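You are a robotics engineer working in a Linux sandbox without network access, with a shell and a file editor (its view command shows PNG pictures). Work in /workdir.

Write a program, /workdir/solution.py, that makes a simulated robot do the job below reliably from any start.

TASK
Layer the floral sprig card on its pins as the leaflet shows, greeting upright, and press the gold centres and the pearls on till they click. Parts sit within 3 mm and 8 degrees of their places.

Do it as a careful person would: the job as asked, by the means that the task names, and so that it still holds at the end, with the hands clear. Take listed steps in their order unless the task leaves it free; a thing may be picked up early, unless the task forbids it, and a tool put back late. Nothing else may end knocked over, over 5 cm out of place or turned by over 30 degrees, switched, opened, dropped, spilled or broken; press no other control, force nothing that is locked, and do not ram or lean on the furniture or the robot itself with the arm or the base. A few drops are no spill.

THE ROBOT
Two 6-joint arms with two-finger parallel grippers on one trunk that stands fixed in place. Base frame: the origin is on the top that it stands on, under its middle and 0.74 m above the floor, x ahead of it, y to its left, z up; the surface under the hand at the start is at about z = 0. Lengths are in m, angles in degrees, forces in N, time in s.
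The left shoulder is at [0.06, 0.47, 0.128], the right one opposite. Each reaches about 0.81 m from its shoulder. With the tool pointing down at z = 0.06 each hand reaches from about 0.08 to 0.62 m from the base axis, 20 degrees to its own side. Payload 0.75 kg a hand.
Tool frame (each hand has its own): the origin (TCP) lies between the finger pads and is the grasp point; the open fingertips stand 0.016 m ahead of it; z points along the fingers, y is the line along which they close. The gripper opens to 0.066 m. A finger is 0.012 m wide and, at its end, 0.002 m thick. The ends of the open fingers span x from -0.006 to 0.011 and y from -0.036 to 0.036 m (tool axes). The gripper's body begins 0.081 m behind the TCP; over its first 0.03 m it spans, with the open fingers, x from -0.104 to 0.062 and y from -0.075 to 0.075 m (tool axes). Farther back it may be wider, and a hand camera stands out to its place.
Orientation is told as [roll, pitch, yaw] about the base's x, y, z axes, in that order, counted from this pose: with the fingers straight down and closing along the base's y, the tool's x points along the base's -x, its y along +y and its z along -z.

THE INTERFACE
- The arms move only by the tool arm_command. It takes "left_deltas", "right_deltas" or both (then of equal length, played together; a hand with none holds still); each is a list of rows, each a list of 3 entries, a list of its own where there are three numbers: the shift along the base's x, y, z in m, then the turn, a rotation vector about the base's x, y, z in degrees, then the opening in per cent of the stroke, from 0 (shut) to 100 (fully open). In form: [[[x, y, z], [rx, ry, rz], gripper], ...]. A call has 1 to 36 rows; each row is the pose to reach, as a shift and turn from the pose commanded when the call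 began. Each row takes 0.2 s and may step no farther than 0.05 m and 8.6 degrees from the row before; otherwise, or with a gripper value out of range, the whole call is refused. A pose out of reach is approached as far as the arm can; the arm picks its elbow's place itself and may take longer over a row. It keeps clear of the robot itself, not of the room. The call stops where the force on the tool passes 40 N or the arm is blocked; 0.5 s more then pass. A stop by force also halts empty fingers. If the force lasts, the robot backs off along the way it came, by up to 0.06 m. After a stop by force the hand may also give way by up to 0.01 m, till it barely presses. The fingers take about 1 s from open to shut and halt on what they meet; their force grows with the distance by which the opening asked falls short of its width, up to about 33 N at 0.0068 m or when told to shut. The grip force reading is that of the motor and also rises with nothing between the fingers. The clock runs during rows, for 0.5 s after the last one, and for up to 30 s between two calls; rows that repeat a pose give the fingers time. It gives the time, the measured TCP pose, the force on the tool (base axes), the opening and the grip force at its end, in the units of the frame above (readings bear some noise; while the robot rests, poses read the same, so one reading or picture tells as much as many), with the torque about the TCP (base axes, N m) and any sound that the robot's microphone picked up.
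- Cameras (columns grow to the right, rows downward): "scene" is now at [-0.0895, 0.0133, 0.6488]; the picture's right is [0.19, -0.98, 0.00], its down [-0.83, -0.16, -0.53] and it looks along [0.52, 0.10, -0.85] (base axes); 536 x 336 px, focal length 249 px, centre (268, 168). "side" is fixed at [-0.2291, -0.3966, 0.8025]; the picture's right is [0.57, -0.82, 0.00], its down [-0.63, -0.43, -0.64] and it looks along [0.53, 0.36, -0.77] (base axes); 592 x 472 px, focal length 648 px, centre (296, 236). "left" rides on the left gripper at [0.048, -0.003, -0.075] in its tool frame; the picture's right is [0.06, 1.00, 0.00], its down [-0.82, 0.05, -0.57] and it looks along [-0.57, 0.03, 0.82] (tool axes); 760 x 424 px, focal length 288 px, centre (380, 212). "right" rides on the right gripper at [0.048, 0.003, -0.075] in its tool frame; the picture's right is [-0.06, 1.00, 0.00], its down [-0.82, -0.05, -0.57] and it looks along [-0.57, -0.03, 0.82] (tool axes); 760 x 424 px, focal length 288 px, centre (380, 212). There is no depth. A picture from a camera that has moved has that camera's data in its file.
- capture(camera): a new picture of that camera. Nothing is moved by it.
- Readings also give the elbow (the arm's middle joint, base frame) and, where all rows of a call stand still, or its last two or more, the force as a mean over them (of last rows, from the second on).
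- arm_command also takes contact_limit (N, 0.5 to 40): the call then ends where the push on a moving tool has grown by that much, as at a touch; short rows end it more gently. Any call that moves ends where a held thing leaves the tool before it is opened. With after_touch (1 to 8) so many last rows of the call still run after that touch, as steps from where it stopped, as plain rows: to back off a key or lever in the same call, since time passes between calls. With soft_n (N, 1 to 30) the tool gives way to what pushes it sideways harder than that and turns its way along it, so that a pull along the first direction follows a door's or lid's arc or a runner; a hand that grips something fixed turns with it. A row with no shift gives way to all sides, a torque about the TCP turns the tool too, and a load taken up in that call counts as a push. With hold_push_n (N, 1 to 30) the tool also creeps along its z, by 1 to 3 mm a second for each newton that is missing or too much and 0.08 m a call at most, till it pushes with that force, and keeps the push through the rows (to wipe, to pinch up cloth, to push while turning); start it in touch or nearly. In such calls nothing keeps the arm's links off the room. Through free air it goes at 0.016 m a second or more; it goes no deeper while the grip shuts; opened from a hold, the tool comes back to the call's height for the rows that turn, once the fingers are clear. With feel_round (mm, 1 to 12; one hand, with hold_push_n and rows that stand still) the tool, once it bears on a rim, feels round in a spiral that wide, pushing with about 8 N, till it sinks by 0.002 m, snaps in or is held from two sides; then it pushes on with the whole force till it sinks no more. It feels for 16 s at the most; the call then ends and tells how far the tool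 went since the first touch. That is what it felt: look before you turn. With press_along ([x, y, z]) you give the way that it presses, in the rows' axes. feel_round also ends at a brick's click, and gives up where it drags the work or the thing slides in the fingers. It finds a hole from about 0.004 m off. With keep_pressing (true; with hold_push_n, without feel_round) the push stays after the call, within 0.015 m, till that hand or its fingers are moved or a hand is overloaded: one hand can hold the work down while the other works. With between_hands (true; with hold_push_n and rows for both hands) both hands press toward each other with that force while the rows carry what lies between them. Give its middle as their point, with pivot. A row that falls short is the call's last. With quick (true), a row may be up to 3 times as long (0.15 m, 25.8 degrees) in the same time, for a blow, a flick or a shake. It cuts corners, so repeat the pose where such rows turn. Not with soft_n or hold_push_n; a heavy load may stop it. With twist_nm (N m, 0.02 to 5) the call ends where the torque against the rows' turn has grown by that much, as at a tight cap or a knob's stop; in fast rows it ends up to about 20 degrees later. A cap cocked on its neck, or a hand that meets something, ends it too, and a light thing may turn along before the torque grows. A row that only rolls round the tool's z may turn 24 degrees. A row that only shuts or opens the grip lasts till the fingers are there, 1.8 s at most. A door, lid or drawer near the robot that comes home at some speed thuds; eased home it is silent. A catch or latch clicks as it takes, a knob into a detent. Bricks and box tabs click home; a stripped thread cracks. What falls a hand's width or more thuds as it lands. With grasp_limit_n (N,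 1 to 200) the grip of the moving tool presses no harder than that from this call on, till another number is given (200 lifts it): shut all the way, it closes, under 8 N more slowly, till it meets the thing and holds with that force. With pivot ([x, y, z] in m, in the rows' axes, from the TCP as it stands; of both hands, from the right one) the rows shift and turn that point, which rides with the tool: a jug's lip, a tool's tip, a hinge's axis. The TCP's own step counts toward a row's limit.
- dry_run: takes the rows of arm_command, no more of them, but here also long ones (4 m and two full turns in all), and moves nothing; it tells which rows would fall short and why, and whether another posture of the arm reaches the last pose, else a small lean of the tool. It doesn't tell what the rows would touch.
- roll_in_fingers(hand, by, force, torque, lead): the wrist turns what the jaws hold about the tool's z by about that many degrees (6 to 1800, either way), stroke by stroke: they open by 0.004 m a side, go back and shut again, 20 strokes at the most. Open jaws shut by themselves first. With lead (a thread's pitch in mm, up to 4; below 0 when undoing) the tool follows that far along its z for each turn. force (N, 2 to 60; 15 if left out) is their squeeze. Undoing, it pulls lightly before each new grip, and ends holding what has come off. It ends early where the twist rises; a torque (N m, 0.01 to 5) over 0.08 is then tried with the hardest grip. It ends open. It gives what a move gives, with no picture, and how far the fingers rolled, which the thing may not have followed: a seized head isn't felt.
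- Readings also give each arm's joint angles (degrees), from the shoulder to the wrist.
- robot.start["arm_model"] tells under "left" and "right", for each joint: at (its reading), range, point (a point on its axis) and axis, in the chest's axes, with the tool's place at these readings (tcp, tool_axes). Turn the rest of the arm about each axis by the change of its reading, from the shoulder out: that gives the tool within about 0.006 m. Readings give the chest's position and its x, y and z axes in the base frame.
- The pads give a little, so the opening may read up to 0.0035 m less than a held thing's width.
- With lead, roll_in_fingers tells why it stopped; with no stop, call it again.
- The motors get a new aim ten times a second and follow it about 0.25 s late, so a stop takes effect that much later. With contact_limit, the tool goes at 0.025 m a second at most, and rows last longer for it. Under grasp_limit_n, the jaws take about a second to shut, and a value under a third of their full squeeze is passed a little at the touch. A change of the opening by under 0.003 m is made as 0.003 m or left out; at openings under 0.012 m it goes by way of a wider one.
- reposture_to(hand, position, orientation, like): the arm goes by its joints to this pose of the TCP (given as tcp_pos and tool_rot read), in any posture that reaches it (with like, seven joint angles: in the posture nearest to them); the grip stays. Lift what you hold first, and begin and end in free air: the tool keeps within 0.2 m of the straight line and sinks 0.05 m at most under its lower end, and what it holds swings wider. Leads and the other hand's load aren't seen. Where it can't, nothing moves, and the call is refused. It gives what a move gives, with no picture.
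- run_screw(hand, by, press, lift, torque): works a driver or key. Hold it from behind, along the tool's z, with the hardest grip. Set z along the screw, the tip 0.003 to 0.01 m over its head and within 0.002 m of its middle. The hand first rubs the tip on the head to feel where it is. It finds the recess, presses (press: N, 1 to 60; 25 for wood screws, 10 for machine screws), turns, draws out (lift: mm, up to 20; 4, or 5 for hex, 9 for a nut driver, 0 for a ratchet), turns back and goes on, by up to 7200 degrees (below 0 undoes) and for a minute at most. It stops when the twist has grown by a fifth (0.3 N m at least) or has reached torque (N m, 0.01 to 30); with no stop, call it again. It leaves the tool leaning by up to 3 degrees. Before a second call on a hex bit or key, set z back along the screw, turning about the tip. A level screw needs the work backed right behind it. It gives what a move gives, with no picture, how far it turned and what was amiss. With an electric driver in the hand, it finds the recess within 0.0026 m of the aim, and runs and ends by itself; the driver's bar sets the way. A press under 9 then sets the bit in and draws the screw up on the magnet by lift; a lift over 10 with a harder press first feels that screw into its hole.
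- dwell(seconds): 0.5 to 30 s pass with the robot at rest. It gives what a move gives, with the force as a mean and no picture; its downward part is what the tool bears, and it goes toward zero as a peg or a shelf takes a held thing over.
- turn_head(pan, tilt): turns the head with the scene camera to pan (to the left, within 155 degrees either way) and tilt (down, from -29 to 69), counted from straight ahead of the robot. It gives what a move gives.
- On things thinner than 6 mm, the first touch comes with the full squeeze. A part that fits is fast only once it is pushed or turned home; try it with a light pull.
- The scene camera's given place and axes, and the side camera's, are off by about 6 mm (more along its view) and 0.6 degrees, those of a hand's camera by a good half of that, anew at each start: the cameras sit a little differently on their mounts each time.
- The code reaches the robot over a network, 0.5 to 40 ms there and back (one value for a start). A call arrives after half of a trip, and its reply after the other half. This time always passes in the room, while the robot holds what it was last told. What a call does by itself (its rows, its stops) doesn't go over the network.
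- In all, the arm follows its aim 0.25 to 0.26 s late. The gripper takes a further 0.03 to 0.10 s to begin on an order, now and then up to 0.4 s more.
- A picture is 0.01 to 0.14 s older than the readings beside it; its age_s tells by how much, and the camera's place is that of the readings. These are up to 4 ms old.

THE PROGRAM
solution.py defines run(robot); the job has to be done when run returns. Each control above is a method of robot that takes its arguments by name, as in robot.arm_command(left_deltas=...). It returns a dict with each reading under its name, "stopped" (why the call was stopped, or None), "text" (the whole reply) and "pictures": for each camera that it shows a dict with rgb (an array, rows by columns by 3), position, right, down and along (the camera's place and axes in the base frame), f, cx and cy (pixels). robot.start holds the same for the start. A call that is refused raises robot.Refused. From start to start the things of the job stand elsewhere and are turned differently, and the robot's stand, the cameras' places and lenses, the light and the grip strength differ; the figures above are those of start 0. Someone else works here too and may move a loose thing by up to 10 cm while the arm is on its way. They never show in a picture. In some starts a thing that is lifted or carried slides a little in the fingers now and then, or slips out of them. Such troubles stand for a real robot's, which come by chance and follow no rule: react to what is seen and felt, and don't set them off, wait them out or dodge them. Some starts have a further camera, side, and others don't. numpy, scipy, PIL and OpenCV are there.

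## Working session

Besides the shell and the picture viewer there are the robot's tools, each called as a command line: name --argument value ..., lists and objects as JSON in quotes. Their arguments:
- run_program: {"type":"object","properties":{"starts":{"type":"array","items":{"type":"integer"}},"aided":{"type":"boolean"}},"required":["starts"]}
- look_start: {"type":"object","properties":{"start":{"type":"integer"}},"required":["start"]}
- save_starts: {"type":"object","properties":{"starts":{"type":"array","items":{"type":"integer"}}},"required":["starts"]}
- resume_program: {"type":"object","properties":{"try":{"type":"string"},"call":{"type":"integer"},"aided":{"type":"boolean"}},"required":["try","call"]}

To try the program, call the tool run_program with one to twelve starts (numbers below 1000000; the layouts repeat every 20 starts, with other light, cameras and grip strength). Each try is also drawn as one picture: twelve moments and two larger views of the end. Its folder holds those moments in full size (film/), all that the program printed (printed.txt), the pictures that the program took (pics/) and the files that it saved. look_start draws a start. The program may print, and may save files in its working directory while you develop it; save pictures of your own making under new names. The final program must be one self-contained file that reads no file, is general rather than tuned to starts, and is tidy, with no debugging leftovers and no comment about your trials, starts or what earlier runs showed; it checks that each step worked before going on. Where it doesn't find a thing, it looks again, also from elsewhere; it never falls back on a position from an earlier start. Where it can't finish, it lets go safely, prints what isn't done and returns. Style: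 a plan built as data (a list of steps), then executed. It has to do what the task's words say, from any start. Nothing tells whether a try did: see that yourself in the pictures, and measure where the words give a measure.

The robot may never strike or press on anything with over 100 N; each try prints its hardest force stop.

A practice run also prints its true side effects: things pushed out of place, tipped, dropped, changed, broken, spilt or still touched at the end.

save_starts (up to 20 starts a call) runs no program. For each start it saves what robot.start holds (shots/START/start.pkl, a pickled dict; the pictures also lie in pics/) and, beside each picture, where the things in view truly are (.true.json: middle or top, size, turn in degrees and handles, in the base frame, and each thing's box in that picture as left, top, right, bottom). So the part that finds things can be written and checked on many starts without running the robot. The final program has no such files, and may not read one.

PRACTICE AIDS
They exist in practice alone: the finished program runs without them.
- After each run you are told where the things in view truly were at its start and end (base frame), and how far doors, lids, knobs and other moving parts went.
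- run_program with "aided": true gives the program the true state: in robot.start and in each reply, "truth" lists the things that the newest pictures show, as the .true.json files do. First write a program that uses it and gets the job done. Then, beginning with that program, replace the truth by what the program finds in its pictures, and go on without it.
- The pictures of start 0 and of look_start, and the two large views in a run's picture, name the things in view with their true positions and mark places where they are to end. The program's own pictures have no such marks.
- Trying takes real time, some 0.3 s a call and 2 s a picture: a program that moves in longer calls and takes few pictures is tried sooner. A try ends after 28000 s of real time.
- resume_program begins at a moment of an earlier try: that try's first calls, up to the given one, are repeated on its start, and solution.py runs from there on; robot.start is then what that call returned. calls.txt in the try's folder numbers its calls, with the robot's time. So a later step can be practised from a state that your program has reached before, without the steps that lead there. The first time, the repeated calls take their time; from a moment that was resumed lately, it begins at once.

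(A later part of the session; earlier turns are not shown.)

```bash
cd /workdir; ls; ls src dev; wc -l src/*; cat dev/build.sh; cat dev/twist.py; diff -rq src /tmp/src_v13
```

```text
__pycache__
dev
mont.py
pics
runs
shots
solution.py
src
start0
v
dev:
a7.py
all.py
an1.py
an2.py
an3.py
an4.py
an5.py
an6.py
ba.pkl
ba.py
ba2.pkl
ba2.py
base0.py
body.py
build.sh
capfit.py
capfit2.py
col.py
col2.py
col3.py
crops.py
drift.py
drop.py
fake.py
fing.py
g1.py
g2.py
g3.py
g4.py
g5.py
g6.py
harness.py
id1.py
id2.py
idle.py
kin.py
lay.py
ld.py
lf.py
lib.py
lint.py
m1.py
m2.py
m3.py
m4.py
mv.py
off.py
p1.py
p2.py
p3.py
p4.py
p5.py
pearl.py
pins.py
rect.py
res.py
res.sh
resany.py
rl.py
rl0.py
show.py
slides.py
sm.sh
sq.py
sq2.py
sq3.py
sq4.py
sq5.py
t2.py
t3.py
t4.py
t5.py
t6.py
t7.py
t_disc.py
t_gold.py
t_gold2.py
t_gr.py
t_grey.py
t_grey2.py
t_loc.py
t_mask.py
t_off.py
t_pan.py
t_scene.py
t_survey.py
t_top.py
twist.py
vis0.py

src:
a_head.py
b_shapes.py
c_vision.py
d_arm.py
e_bench.py
f_panel.py
g_parts.py
h_plan.py
   106 src/a_head.py
   234 src/b_shapes.py
   356 src/c_vision.py
   400 src/d_arm.py
   321 src/e_bench.py
   109 src/f_panel.py
   408 src/g_parts.py
   143 src/h_plan.py
  2077 total
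#!/bin/bash
# build.sh [main file]: dev build with the harness; with no argument, the final program
cd /workdir
if [ -n "$1" ]; then cat src/[a-z]_*.py dev/harness.py dev/$1 > solution.py; else cat src/[a-z]_*.py > solution.py; fi
python3 -m py_compile solution.py
# staged knocks, for practising the review
import random, glob as _glob
CANDS = [(d.split('/')[-2], int(d.split('_')[-1][:-4])) for d in _glob.glob('/workdir/runs/061_*/ck_*.pkl')]
def true_skews(b):
    T = b.robot.truth or []; out = {}
    p = [t for t in T if t['name'] == 'inked panel']
    for s in FLOWERS:
        name = 'leaf' if s.part == 'leaves' else s.part
        c = [t for t in T if name in t['name']]
        if name == 'leaf':
            if len(c) < 3: continue
            c = [sorted(c, key=lambda t: -t['centre'][1])[('pink', 'orange', 'yellow').index(s.pins[0])]]
        if c: out[s.part[:2] + s.pins[0][0]] = round(float(wrapped(c[0]['yaw'] + 90 - s.angle, 180 if name == 'leaf' else 72)), 1)
    return out
def key(s): return s.part[:2] + s.pins[0][0]
_look_over = look_over
def look_over(b, t):
    ok = _look_over(b, t); s = STATE['step']
    print('REVIEW', key(s), ok, 'est', round(skew(t, s.target(t)) / DEG, 1), 'true', true_skews(b).get(key(s)), true_skews(b)); return ok
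def main(r):
    def gap(c):
        d = pickle.load(open(f'/workdir/runs/{c[0]}/ck_{c[1]}.pkl', 'rb'))
        return sum(abs(d['arms'][s]['q'] - np.array(r.start[f'{s}_joint angles'])[JOINTS] * DEG).sum() for s in ('left', 'right'))
    c = min(CANDS, key=gap); print('RESUME', c, gap(c)); rng = random.Random(str(c) + SEED)
    b, _ = resume(r, c[0], c[1])
    for s in REVIEW: carry_out(b, replace(s))
    for _ in range(ROUNDS):
        beliefs = {t: t.pose for t in b.parts()}
        for pin in ('pink', 'orange', 'yellow'):
            s = rng.choice([s for s in REVIEW if s.pins[0] == pin]); by = rng.choice([-1, 1]) * rng.uniform(8, 25)
            s = replace(s, angle=s.angle + by); STATE['step'] = s; t = part_for(b, s)
            try: turn_back(b, s, t); b.look(b.arms['right' if abs(b.arms['right'].hand[0, 3]) < 150 else 'left'])
            except Trouble as e:
                print('staging: ', e)
                for arm in b.arms.values():
                    with suppress(Trouble): regroup(b, arm)
            print('STAGED', key(s), round(by, 1), true_skews(b))
        for t, p in beliefs.items(): t.pose = p
        for s in REVIEW: carry_out(b, replace(s))
        builtins.print('after', true_skews(b))
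    leave(b)
SEED, ROUNDS = 'a', 2
Files src/d_arm.py and /tmp/src_v13/d_arm.py differ
Files src/g_parts.py and /tmp/src_v13/g_parts.py differ
Files src/h_plan.py and /tmp/src_v13/h_plan.py differ
```

```bash
cd /workdir; cat src/a_head.py src/h_plan.py
```

```text
"""Layers the floral sprig card on its pins and presses the centres and pearls on.

Lengths are in mm and angles in radians. Poses are 4 x 4 matrices in the card's
frame: x to the card's right, y to its top, z up from the table. A hand's pose is
that of the point between its fingertips, with the tool's axes.
"""
from collections import defaultdict
from contextlib import suppress
from copy import copy
from dataclasses import dataclass, replace
from itertools import product

import cv2
import numpy as np
from scipy.spatial import cKDTree
from scipy.spatial.transform import Rotation

DEG = np.pi / 180


class Trouble(Exception):
    """A step did not work out."""


class OutOfReach(Trouble):
    """The way of a hand leaves its arm's reach."""


# ---------------------------------------------------------------- geometry

def pose(p=(0, 0, 0), rot=np.eye(3)):
    out = np.eye(4)
    out[:3, :3], out[:3, 3] = rot, p
    return out


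def turn(x=0.0, y=0.0, z=0.0):
    return Rotation.from_rotvec([x, y, z]).as_matrix()


def inverse(t):
    return pose(-t[:3, :3].T @ t[:3, 3], t[:3, :3].T)


def apply(t, points):
    return np.asarray(points, float) @ t[:3, :3].T + t[:3, 3]


def nudged(t, twist):
    """The pose shifted by twist[:3] and turned about its origin by twist[3:]."""
    return pose(t[:3, 3] + twist[:3], turn(*twist[3:]) @ t[:3, :3])


def difference(a, b):
    """The twist that takes pose b to pose a."""
    return np.r_[a[:3, 3] - b[:3, 3], Rotation.from_matrix(a[:3, :3] @ b[:3, :3].T).as_rotvec()]


def raised(t, height):
    return pose(t[:3, 3] + [0, 0, height], t[:3, :3])


def heading(t):
    return np.arctan2(t[1, 0] - t[0, 1], t[0, 0] + t[1, 1])


def wrapped(angle, period=2 * np.pi):
    return (angle + period / 2) % period - period / 2


def unit(v):
    return v / (np.linalg.norm(v, axis=-1, keepdims=True) + 1e-12)


def ramp(x, start, end):
    return np.clip((x - start) / (end - start), 0, 1)


def spread(xy, z, lean, yaw):
    """Covariance of a pose from its standard deviations in mm and degrees."""
    return np.diag(np.square([xy, xy, z, lean * DEG, lean * DEG, yaw * DEG]))


def turned_doubt(doubt, rot):
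    both = np.kron(np.eye(2), rot)
    return both @ doubt @ both.T


def circle(radius, angles):
    return radius * np.c_[np.cos(angles), np.sin(angles)]


def at_height(points, z):
    return np.c_[points, np.broadcast_to(z, len(points))]


def along_edges(corners, spacing, closed=True):
    """Points along a polygon's edges, and the edges' directions there."""
    ends = np.roll(corners, -1, axis=0)
    points, ways = [], []
    for a, b in list(zip(corners, ends))[:None if closed else -1]:
        count = max(1, round(np.linalg.norm(b - a) / spacing))
        points.append(a + (np.arange(count)[:, None] + 0.5) / count * (b - a))
        ways.append(np.tile(unit(b - a), (count, 1)))
    return np.vstack(points), np.vstack(ways)



# ---------------------------------------------------------------- the plan

@dataclass
class Step:
    action: object
    part: str
    hold: Hold
    pins: tuple
    seat: float         # height of the part's underside when it is home
    angle: float = 0    # degrees
    thing: Thing = None
    misses: int = 0     # how often the part has missed its pins
    presses: int = 0    # how often it was pressed in vain
    grasps: tuple = ()  # the hand's poses in which it has been grasped

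    @property
    def top(self):
        return max(PINS[pin][2] for pin in self.pins)

    def target(self, thing):
        middle = np.mean([PINS[pin] for pin in self.pins], axis=0) - thing.shape.holes.mean(axis=0)
        return pose((*middle[:2], self.seat), turn(z=self.angle * DEG))

    def release(self, thing):
        """The thing's pose when it is let go."""
        return raised(self.target(thing), self.top - self.hold.depth - self.seat)

    def tried(self, hand):
        """How many of the earlier grasps were much like this one."""
        return sum(np.linalg.norm((hand - old)[:3, 3]) < 6 and abs(hand[:3, 1] @ old[:3, 1]) > 0.96 for old in self.grasps)

    def __str__(self):
        return 'review of ' * (self.action is straighten) + self.part + f' ({self.pins[0]} pin)' * (len(self.pins) == 1)


# The force limit holds from the first touch only if the fingers are told to shut all the way.
# The limp blossoms yield to any force, so the fingers must stop short on them.
STEM = Hold((0, 180), height=-1.5, force=7, give=0.8, play=6)
LEAVES = Hold((0,), height=-1.5, force=6, give=0.5, play=5, shifts=(0, 17, -17))
LEAF_TIP = replace(LEAVES, yaws=(180,), give=3, squeeze=2, shifts=(30.5,), leans=(0,))
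LARGE = Hold((-18, 18), height=3.5, force=7, give=6.5, play=4, soft=True)
LIMP = replace(LARGE, force=12, give=8, squeeze=5)
SMALL = Hold((-18, 18), height=3.3, force=6, give=6.5, play=3.5, depth=6, soft=True)
BANNER = Hold((0, 180), height=-0.5, force=8, give=1.2, play=4, shifts=(0, 10, -10))
CENTRE = Hold((0,), height=5, force=20, give=5.5, play=2, depth=4.5, squeeze=6.5)
PEARL = replace(CENTRE, height=3)

FLOWERS = [
    Step(lay, 'leaves', LEAVES, ('pink',), 19.4, 108),
    Step(lay, 'leaves', LEAVES, ('orange',), 19.4, 82),
    Step(lay, 'leaves', LEAVES, ('yellow',), 19.4, 64.6),
    Step(lay, 'large pink', LIMP, ('pink',), 21.9, 0),
    Step(lay, 'large orange', LIMP, ('orange',), 21.9, 18),
    Step(lay, 'large yellow', LARGE, ('yellow',), 21.9, 36),
    Step(lay, 'small pink', SMALL, ('pink',), 25.6, 36),
    Step(lay, 'small orange', SMALL, ('orange',), 25.6, 54),
    Step(lay, 'small yellow', SMALL, ('yellow',), 25.6, 0),
]
REVIEW = [replace(step, action=straighten, hold=LEAF_TIP if step.hold is LEAVES else step.hold)
          for step in sorted(FLOWERS, key=lambda step: PINS[step.pins[0]])]
PLAN = [
    Step(lay_panel, 'panel', None, tuple(PINS), 14.3),
    Step(lay, 'stem', STEM, ('pink', 'orange', 'yellow'), 16.3),
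    *FLOWERS,
    *REVIEW,
    Step(press_on, 'centre', CENTRE, ('pink',), 29.3),
    Step(press_on, 'centre', CENTRE, ('orange',), 29.3),
    Step(press_on, 'centre', CENTRE, ('yellow',), 29.3),
    Step(lay, 'banner', BANNER, ('left', 'right'), 16.3),
    Step(press_on, 'pearl', PEARL, ('left',), 21.3),
    Step(press_on, 'pearl', PEARL, ('right',), 21.3),
    *REVIEW,
]
TRIES = 15


def part_for(bench, step):
    """Of the parts that fit the step, the one on its pin for a review, else the loose one farthest from the robot."""
    parts = [thing for thing in bench.parts() if thing.name.startswith(step.part)]
    if step.action is straighten:
        return min(parts, key=lambda thing: np.linalg.norm((thing.pose - step.target(thing))[:2, 3]))
    loose = [thing for thing in parts if not thing.placed]
    return max(loose, key=lambda thing: -np.inf if thing.pose is None else thing.pose[1, 3])


def regroup(bench, arm):
    """Takes the hand back from the work, and sees what it still holds."""
    thing, arm.adrift = arm.held, True
    if thing and not (arm.opening > 0.3 if thing is bench.panel else still_held(arm, bench.look(arm, touched=True))):
        arm.held = None
        thing.lose((arm.hand @ arm.grip)[:3, 3])
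    if arm.hand[2, 3] < CRUISE - 15:
        if not arm.held:
            arm.fingers(arm.opening + 9)
        if arm.held or arm.hand[2, 2] < -0.9:
            arm.lift(max(6, 44 - arm.hand[2, 3]))
        else:
            arm.travel(arm.hand @ pose((0, 0, -30)), speed=10)


def carry_out(bench, step):
    lost = 0
    for attempt in range(TRIES):
        try:
            step.thing = step.thing or part_for(bench, step)
            if step.thing.pose is None and not bench.search(step.thing):
                lost += 1
                raise Trouble('it was not found')
            return step.action(bench, step, step.thing)
        except Trouble as trouble:
            print(f'{step}: {trouble}')
            if lost > 1:
                break
            for arm in bench.arms.values():
                with suppress(Trouble):
                    regroup(bench, arm)
    raise Trouble(f'{step} failed {attempt + 1} times')


def leave(bench):
    """Sets down what is still held where it was taken from, and takes the hands away."""
    for arm in bench.arms.values():
        with suppress(Trouble):
            if arm.held:
                arm.carry(raised(arm.origin, 6))
                let_go(arm)
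        with suppress(Trouble):
            bench.park(arm)


def run(robot):
    bench, steps = Bench(robot), [replace(step) for step in PLAN]
    try:
        bench.get_ready()
        while steps:
            carry_out(bench, steps[0])
            print(f'{steps.pop(0)}: done')
    except Trouble as trouble:
        print(f'Gave up: {trouble}. Not done: {", ".join(map(str, steps))}.')
    finally:
        leave(bench)
```

```bash
cd /workdir; cat src/g_parts.py
```

```text
# ---------------------------------------------------------------- taking and threading the small parts

AIMS = 0.7 * np.array([(0, 0), (0, 0), (0, 1), (0, -1), (1, 0), (-1, 0)])   # tried in turn after misses


@dataclass
class Hold:
    """How a kind of part is held."""
    yaws: tuple         # of the hand on the part, in degrees
    height: float       # of the fingertips above the part's underside
    force: float
    give: float         # by how much the fingers may read less than the part's width
    play: float         # how far it may slide in the fingers before it is taken anew
    depth: float = 6.5  # how far below the pins' tips it is let go
    soft: bool = False  # whether it changes its shape in the fingers
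    squeeze: float = STROKE  # how far the fingers are told to close beyond its width
    shifts: tuple = (0,)    # where along its length it may be taken
    leans: tuple = (0, 6, -6, 12, -12, 18, -18)     # of the hand, in degrees


def symmetries(thing):
    """The turns that leave the thing looking the same."""
    period = 2 * np.pi if thing.shape.printed else max(thing.shape.period, 20 * DEG)
    return [pose(rot=turn(z=angle)) for angle in np.arange(round(2 * np.pi / period)) * period]


def obstacles_round(bench, thing, where):
    """Points of what the fingers might meet when they hold the thing there, but for what shares a pin with it."""
    others = [other for other in bench.known(thing) if not thing.placed or np.hypot(*(other.pose - where)[:2, 3]) > 5]
    points = np.vstack([bench.fixtures(thing), *(apply(other.pose, other.shape.points) for other in others)])
    return points[np.linalg.norm((points - where[:3, 3])[:, :2], axis=1) > 8]


def choose_grasp(bench, step, thing):
    """The arm, the hand's pose on the thing, and the thing's width there.

    A toppled cap is taken at a slant, from which the hand can turn it far enough to stand.
    """
    turns, release, best = symmetries(thing), step.release(thing), (np.inf,)
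    here, there = (obstacles_round(bench, thing, where) for where in (thing.pose, release))
    leans = (-60, 48) if thing.toppled else step.hold.leans
    for shift, lean, yaw, arm in product(step.hold.shifts, leans, np.multiply(step.hold.yaws, DEG), bench.arms.values()):
        drawback = abs(lean) / 20 + abs(shift) / 8
        if drawback >= best[0]:
            continue
        middle, width = thing.shape.span(np.array([shift, 0, step.hold.height]), yaw)
        grasp = down(middle, yaw) @ pose(rot=turn(y=lean * DEG)) @ pose((0, 0, 2.5 * thing.toppled))
        hands = [thing.pose @ t @ grasp for t in turns]
        picks = [arm.strain(hand, width + 14, here) + 2 * step.tried(hand) for hand in hands]
        places = [0] if thing.toppled else [arm.strain(release @ t @ grasp, width + 8, there) for t in turns]
        cost = min(picks) + min(places) + drawback
        if cost < best[0]:
            best = cost, arm, turns[np.argmin(picks)] @ grasp, width
    if len(best) == 1:
        thing.lose(thing.pose[:3, 3])
        raise Trouble('it is out of reach')
    return best[1:]


def choose_target(bench, step, arm):
    """The held thing's target, turned by its symmetry to suit the hand."""
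    release = step.release(arm.held)
    there = obstacles_round(bench, arm.held, release)
    return step.target(arm.held) @ min(
        symmetries(arm.held), key=lambda t: arm.strain(release @ t @ inverse(arm.grip), arm.opening + 9, there))


def find_again(bench, arm, thing):
    """Looks at a thing that the hand has come for, which may have been moved meanwhile."""
    view, before = bench.look(arm), thing.pose
    if not bench.examine(view, thing, 25):
        thing.lose(thing.pose[:3, 3])
        raise Trouble('it is not where it was')
    if np.linalg.norm(difference(thing.pose, before)[3:]) > 20 * DEG:
        raise Trouble('it has been turned')
    return view


def reach_round(arm, goal):
    """Lowers the open fingers round a thing, unless they come down on something."""
    nearest = np.inf
    for attempt in range(4):
        if arm.settle(goal, (0.9, 1, 2, 2), tries=1):
            return
        nearest = min(nearest, np.linalg.norm((arm.hand - goal)[:3, 3]))
        if attempt and nearest > 4:
            arm.leads = arm.sure_leads = Arm.LEADS      # what a blocked arm learns is wrong
            raise Trouble('something is in the way')


def hand_on(bench, thing, grasp):
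    """The hand's pose in that grasp, raised if the fingertips would meet what the thing lies on."""
    hand = thing.pose @ grasp
    lowest = max([bench.floor(hand[:3, 3]), *(layer.summit - 0.4 for layer in bench.layers_under(thing))])
    return raised(hand, max(0, lowest + 0.2 + 4.85 * abs(hand[2, 0]) - hand[2, 3]))


def approach(bench, step, thing):
    """Brings a hand above the thing. Returns the arm, its grasp and the thing's width there."""
    arm, grasp, width = choose_grasp(bench, step, thing)
    step.grasps += (hand_on(bench, thing, grasp),)
    bench.make_way(arm)
    arm.carry(raised(step.grasps[-1], 35), 60)
    return arm, grasp, width


def close_on(bench, step, thing, arm, grasp, width):
    """Goes down to the thing and shuts the fingers on it."""
    arm.fingers(width + (7 if thing.placed or bench.layers_under(thing) else 14))
    arm.travel(raised(hand_on(bench, thing, grasp), 5), speed=18)
    if not bench.look(arm).matches[thing].good(0.35, 0 if thing.placed else 12):
        raise Trouble('it is not where it was')
    reach_round(arm, hand_on(bench, thing, grasp))
    arm.squeeze(step.hold.force, width - step.hold.squeeze)
    if not -step.hold.give - min(len(step.grasps) - 1, 3) < arm.opening - width < 4:
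        raise Trouble('the fingers missed it, or tipped it')


def pick(bench, step, thing):
    """Takes the thing from where it lies. Returns the arm that holds it."""
    hold, (arm, grasp, width) = step.hold, approach(bench, step, thing)
    view = find_again(bench, arm, thing)
    if thing.shape.printed and ink_skew(view, thing) < -0.15:
        thing.pose = thing.pose @ pose(rot=turn(z=np.pi))
        raise Trouble('it lies the other way round')
    close_on(bench, step, thing, arm, grasp, width)
    arm.squash, arm.origin = min(1, (arm.opening + 0.8) / width) if hold.soft else 1, arm.hand
    arm.note_grip(replace(thing, doubt=spread(0.8, 0.4, 2, 2) + thing.doubt))
    arm.grip[1, 3] = inverse(grasp)[1, 3]
    arm.grip_doubt[1, :] = arm.grip_doubt[:, 1] = np.eye(6)[1] * (0.8 if hold.soft else 0.2) ** 2
    if not arm.lift(max(8, step.top + 4 - thing.pose[2, 3]) if bench.floor(thing.pose[:3, 3]) > MAT_TOP else 8):
        raise Trouble('it would not come up')
    arm.take(thing)
    arm.travel(raised(arm.hand, 20))
    check_grip(bench, arm)
    return arm


def set_down(bench, arm):
    """Lays the held thing on a bare spot of the mat, as level as the hand can hold it."""
    thing = arm.held
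    lean = np.arctan2(arm.grip[0, 2], -arm.grip[2, 2])
    grasp = inverse(arm.grip) @ pose(rot=turn(y=np.clip(lean, *LEANS) - lean))
    height = 1.5 + max(0, 4.85 * abs(grasp[2, 0]) - grasp[2, 3])
    taken = np.vstack([bench.fixtures(), bench.card.footprint() * 1.1, *(other.footprint() for other in bench.known())])
    tree, fingers = cKDTree(taken[:, :2]), [(x, y * (arm.opening / 2 + 8), 0) for x in (-6, 6) for y in (-1, 1)]
    points = np.vstack([apply(inverse(thing.pose), thing.footprint()), apply(grasp, fingers)])

    def drawback(spot):
        room = tree.query(apply(spot, points)[:, :2], distance_upper_bound=20)[0].min()
        return np.linalg.norm((spot - arm.hand)[:2, 3]) / 150 + 4 * ramp(room, 20, 5) if room > 5 else np.inf

    spots = [pose((x, y, MAT_TOP), turn(z=yaw * 45 * DEG)) for x, y, yaw in product(range(-260, 261, 10), range(-55, 146, 10), range(8))]
    costs, best = np.array([drawback(spot) for spot in spots]), (np.inf, None)
    for k in np.argsort(costs):
        if costs[k] >= best[0]:
            break
        cost = costs[k] + arm.strain(raised(spots[k], height) @ grasp, arm.opening + 9, taken)
        best = (cost, spots[k]) if cost < best[0] else best
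    spot = best[1]
    if spot is None:
        raise Trouble('there is no room to set it down')
    arm.carry(raised(spot, height + 8) @ grasp)
    check_grip(bench, arm)
    arm.settle(raised(spot, height) @ grasp, (3, 1, 3, 5), tries=4, stride=4)
    thing.lose(spot[:3, 3])
    let_go(arm)


def fetch(bench, step, thing):
    """Brings the thing over its pins. Returns the arm that holds it and the thing's target."""
    arm = next((arm for arm in bench.arms.values() if arm.held is thing), None) or pick(bench, step, thing)
    target = choose_target(bench, step, arm)
    if well_held(arm, step, target):
        arm.carry(hand_for(arm, target, step.top + 8))
        check_grip(bench, arm)
        if well_held(arm, step, target):
            return arm, target
    set_down(bench, arm)
    raise Trouble('it has to be taken anew')


def well_held(arm, step, target):
    """Whether the grip will do: the thing has not slid or leant far, can reach its pins, and has not missed them often."""
    slide, play = difference(inverse(arm.grip), inverse(arm.first_grip)), step.hold.play
    return (abs(slide[2]) < play and np.hypot(*slide[:2]) < 2 * play and arm.grip[2, 2] < -0.87 and arm.misses < 3
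            and arm.posture(hand_for(arm, target, step.top + 8)) is not None)


def still_held(arm, view):
    """Whether the thing keeps the fingers apart or, where they stop short anyway, shows between them."""
    return arm.opening > 7.5 and (arm.opening > arm.asked + 2.5 or view.matches[arm.held].good(0.35))


def check_grip(bench, arm, touched=False):
    view = bench.look(arm, touched=touched)
    if not still_held(arm, view):
        raise Trouble('it is not in the fingers')
    arm.held.note_place(arm.hand[:3, 3])
    return view


def hand_for(arm, target, height):
    """The hand's pose that has the held thing over its target, with its underside at that height."""
    return raised(target, height - target[2, 3]) @ inverse(arm.grip)


def astray(arm, target):
    """How far the held thing's worst hole is from its pin, and the height of its highest hole."""
    holes = arm.held.shape.holes
    now = apply(arm.hand @ arm.grip, holes)
    return np.linalg.norm((now - apply(target, holes))[:, :2], axis=1).max(), now[:, 2].max()


def aim(bench, arm, step, target):
    """Holds the thing just above its pins. Returns the target that it is aimed at."""
    target = nudged(target, np.r_[AIMS[step.misses % len(AIMS)], 0, 0, 0, 0])
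    lever = max(np.linalg.norm(arm.held.shape.holes, axis=1).max(), 6)
    for attempt in range(6):
        before, point, entry = arm.q, arm.grip[:3, 3], hand_for(arm, target, step.top - 1)
        above = np.clip(apply(arm.hand, point)[2] - step.top + 1, 3.5, 5.5)
        tolerance = (0.35 if attempt else 0.8, 1.3, min(2, 60 / lever), 14 / lever)
        met = arm.settle(arm.swung(entry, above, point), tolerance, point, tries=6)
        if attempt and met and abs(arm.q - before).max() < 0.35 * DEG:
            break
        bench.check_bearings(arm, check_grip(bench, arm))
        if not well_held(arm, step, target):
            raise Trouble('it has slid in the fingers')
    return target


def enter(bench, arm, step, target):
    """Lowers the held thing on its pins. Returns whether it went on them."""
    holes = arm.held.shape.holes
    first = apply(arm.grip, holes)[:, 2]
    depth = max(4.5, step.hold.depth - max(0, step.hold.height - inverse(arm.grip)[2, 3]))
    for goal in (4.5, *np.arange(depth, depth + 5, 1.5)):
        arm.swing(step.top - goal - astray(arm, target)[1], arm.grip[:3, 3])
        check_grip(bench, arm, touched=True)
        off, height = astray(arm, target)
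        if height < step.top - depth + 1.3 or np.max(first - apply(arm.grip, holes)[:, 2]) > 1.5:
            break
    return height < step.top - 3 and off < 3


def let_go(arm):
    arm.held = None
    arm.fingers(arm.opening + 9)
    arm.lift(6)
    arm.travel(raised(arm.hand, 25))
    arm.fingers(60)


def skew(thing, target):
    """The angle by which the thing is turned from its target."""
    return wrapped(heading(thing.pose) - heading(target), thing.shape.period)


def sits_right(thing, target):
    x, y, z = (thing.pose - target)[:3, 3]
    return np.hypot(x, y) < 2.5 and abs(z) < 3.5 and abs(skew(thing, target)) < 5 * DEG and thing.pose[2, 2] > np.cos(12 * DEG)


def verify(bench, arm, thing, target):
    """Looks whether the thing that was let go lies in its place. Returns the picture that shows it."""
    bench.rough.add(thing)
    for shift in (0, 25):
        if shift:
            arm.travel(arm.hand @ pose((-shift, 0, -shift)))
        view = bench.look(arm)
        if thing not in bench.rough or bench.examine(view, thing, 0):
            break
    else:
        thing.lose(target[:3, 3])
        raise Trouble('it is not on its pins')
    if not sits_right(thing, target):
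        raise Trouble('it sits askew')
    return view


def thread(bench, step, thing):
    """Takes a part and leaves it on its pins. Returns the arm that did so and the part's target."""
    arm, target = fetch(bench, step, thing)
    aimed, arm.clicked = aim(bench, arm, step, target), False
    try:
        if not enter(bench, arm, step, aimed):
            step.misses, arm.misses = step.misses + 1, arm.misses + 1
            raise Trouble('it missed its pins')
    except Trouble:
        if not arm.clicked:     # a cap that snaps on is reported as having left the fingers
            raise
    thing.pose, thing.doubt, thing.slack = target, spread(0.5, 1.5, 3, 3), (1.5, 3)
    thing.placed, thing.fast = True, arm.clicked
    let_go(arm)
    return arm, target


def point_at(bench, thing, spot):
    """Sets the shut fingers of the handier arm 3 mm above a spot on the thing. Returns the arm."""
    arm, (goal,) = bench.handiest(spot, obstacles_round(bench, thing, pose(spot)))
    bench.make_way(arm)
    arm.carry(raised(goal, 12), 30)
    view = bench.look(arm)
    if thing is not bench.panel:        # which hides the card
        bench.check_bearings(arm, view)
    arm.fingers(0)
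    arm.settle(arm.swung(goal, 3, np.zeros(3)), (0.8, 1.5, 2, 10))
    return arm


def draw_back(arm):
    arm.push(arm.q, 0)
    arm.lift(6)
    arm.travel(raised(arm.hand, 20), opening=60)


def hangs(step, thing):
    """Whether a part with several holes is on its pins, and has yet to be helped down them."""
    holes, pins = (apply(where, thing.shape.holes)[:, :2] for where in (thing.pose, step.target(thing)))
    return thing.placed and len(pins) > 1 and step.presses < 2 and cKDTree(pins).query(holes)[0].max() < 6


def ease_down(bench, step, thing):
    """Nudges a part down beside the highest of its holes. Returns the arm that did so."""
    holes = apply(thing.pose, thing.shape.holes)
    second, first = holes[np.argsort(holes[:, 2])[-2:]]
    spot = np.r_[(first + 16 * unit(second - first))[:2], step.top + thing.shape.top]
    arm = point_at(bench, thing, spot)
    step.presses += 1
    low = raised(arm.hand, step.seat + thing.shape.top + 2.5 - arm.hand[2, 3])
    arm.settle(low, (2, 1.5, 3, 5), stride=3.5, shake=False)
    draw_back(arm)
    thing.pose, thing.doubt = step.target(thing), spread(0.5, *thing.slack, 1)
    return arm


def lay(bench, step, thing):
    """Lays a cut-out on its pins, unless it has fallen into place."""
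    if sits_right(thing, step.target(thing)) and not thing.shape.printed:
        thing.placed = True
    elif hangs(step, thing):
        verify(bench, ease_down(bench, step, thing), thing, step.target(thing))
    else:
        arm, target = thread(bench, step, thing)
        verify(bench, arm, thing, target)


def askew(bench, step, thing):
    """Whether a laid part is turned from its place. If it seems so, or does not show, it is looked at from elsewhere too."""
    arm, goals = bench.handiest((*thing.pose[:2, 3], CRUISE + 3), choices=((-12, 15),))
    bench.make_way(arm)
    for goal in goals:
        arm.carry(goal, STROKE)
        seen = bench.examine(bench.look(arm), thing, 0)
        turned = abs(skew(thing, step.target(thing))) > 6.5 * DEG
        if seen and not turned:
            break
    return turned


def turn_back(bench, step, thing):
    """Turns a laid part round its pin to its angle."""
    arm, grasp, width = approach(bench, step, thing)
    bench.check_bearings(arm, bench.look(arm))
    close_on(bench, step, thing, arm, grasp, width)
    angle = -skew(thing, step.target(thing))
    turned = nudged(thing.pose, np.r_[0, 0, 0, 0, 0, angle])
    goal, thing.pose = turned @ inverse(thing.pose) @ arm.hand, turned
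    arm.settle(goal, (1, 1.5, 4, 1.5), tries=4 + int(abs(angle) / (3 * DEG)), shake=False)
    let_go(arm)


def straighten(bench, step, thing):
    """Makes sure that a part on a single pin has not been knocked askew since it was laid."""
    while askew(bench, step, thing):
        if len(step.grasps) == 3:
            return print(f'{step}: it stays askew')
        turn_back(bench, step, thing)


def press_home(bench, step, thing):
    """Presses ever harder on a cap with the shut fingers, till it clicks."""
    top = apply(step.target(thing), (0, 0, thing.shape.top))
    arm = point_at(bench, thing, top)
    arm.clicked = False
    arm.swing(top[2] - 1 - arm.hand[2, 3], np.zeros(3))
    start = arm.q
    for force in (8, 16, 22, 27, 32):
        if not arm.clicked:
            with suppress(Trouble):
                arm.push(start, force)
    thing.fast, felt = arm.clicked, arm.hand[2, 3] > top[2] - 2.5
    draw_back(arm)
    if not thing.fast:
        step.presses += 1
        if not felt or step.presses % 3 == 0:
            thing.lose(top)
        raise Trouble('it did not click')


def press_on(bench, step, thing):
    """Sets a cap on its pin and presses it home."""
    if not thing.placed:
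        thread(bench, step, thing)
    if not thing.fast:
        press_home(bench, step, thing)
```

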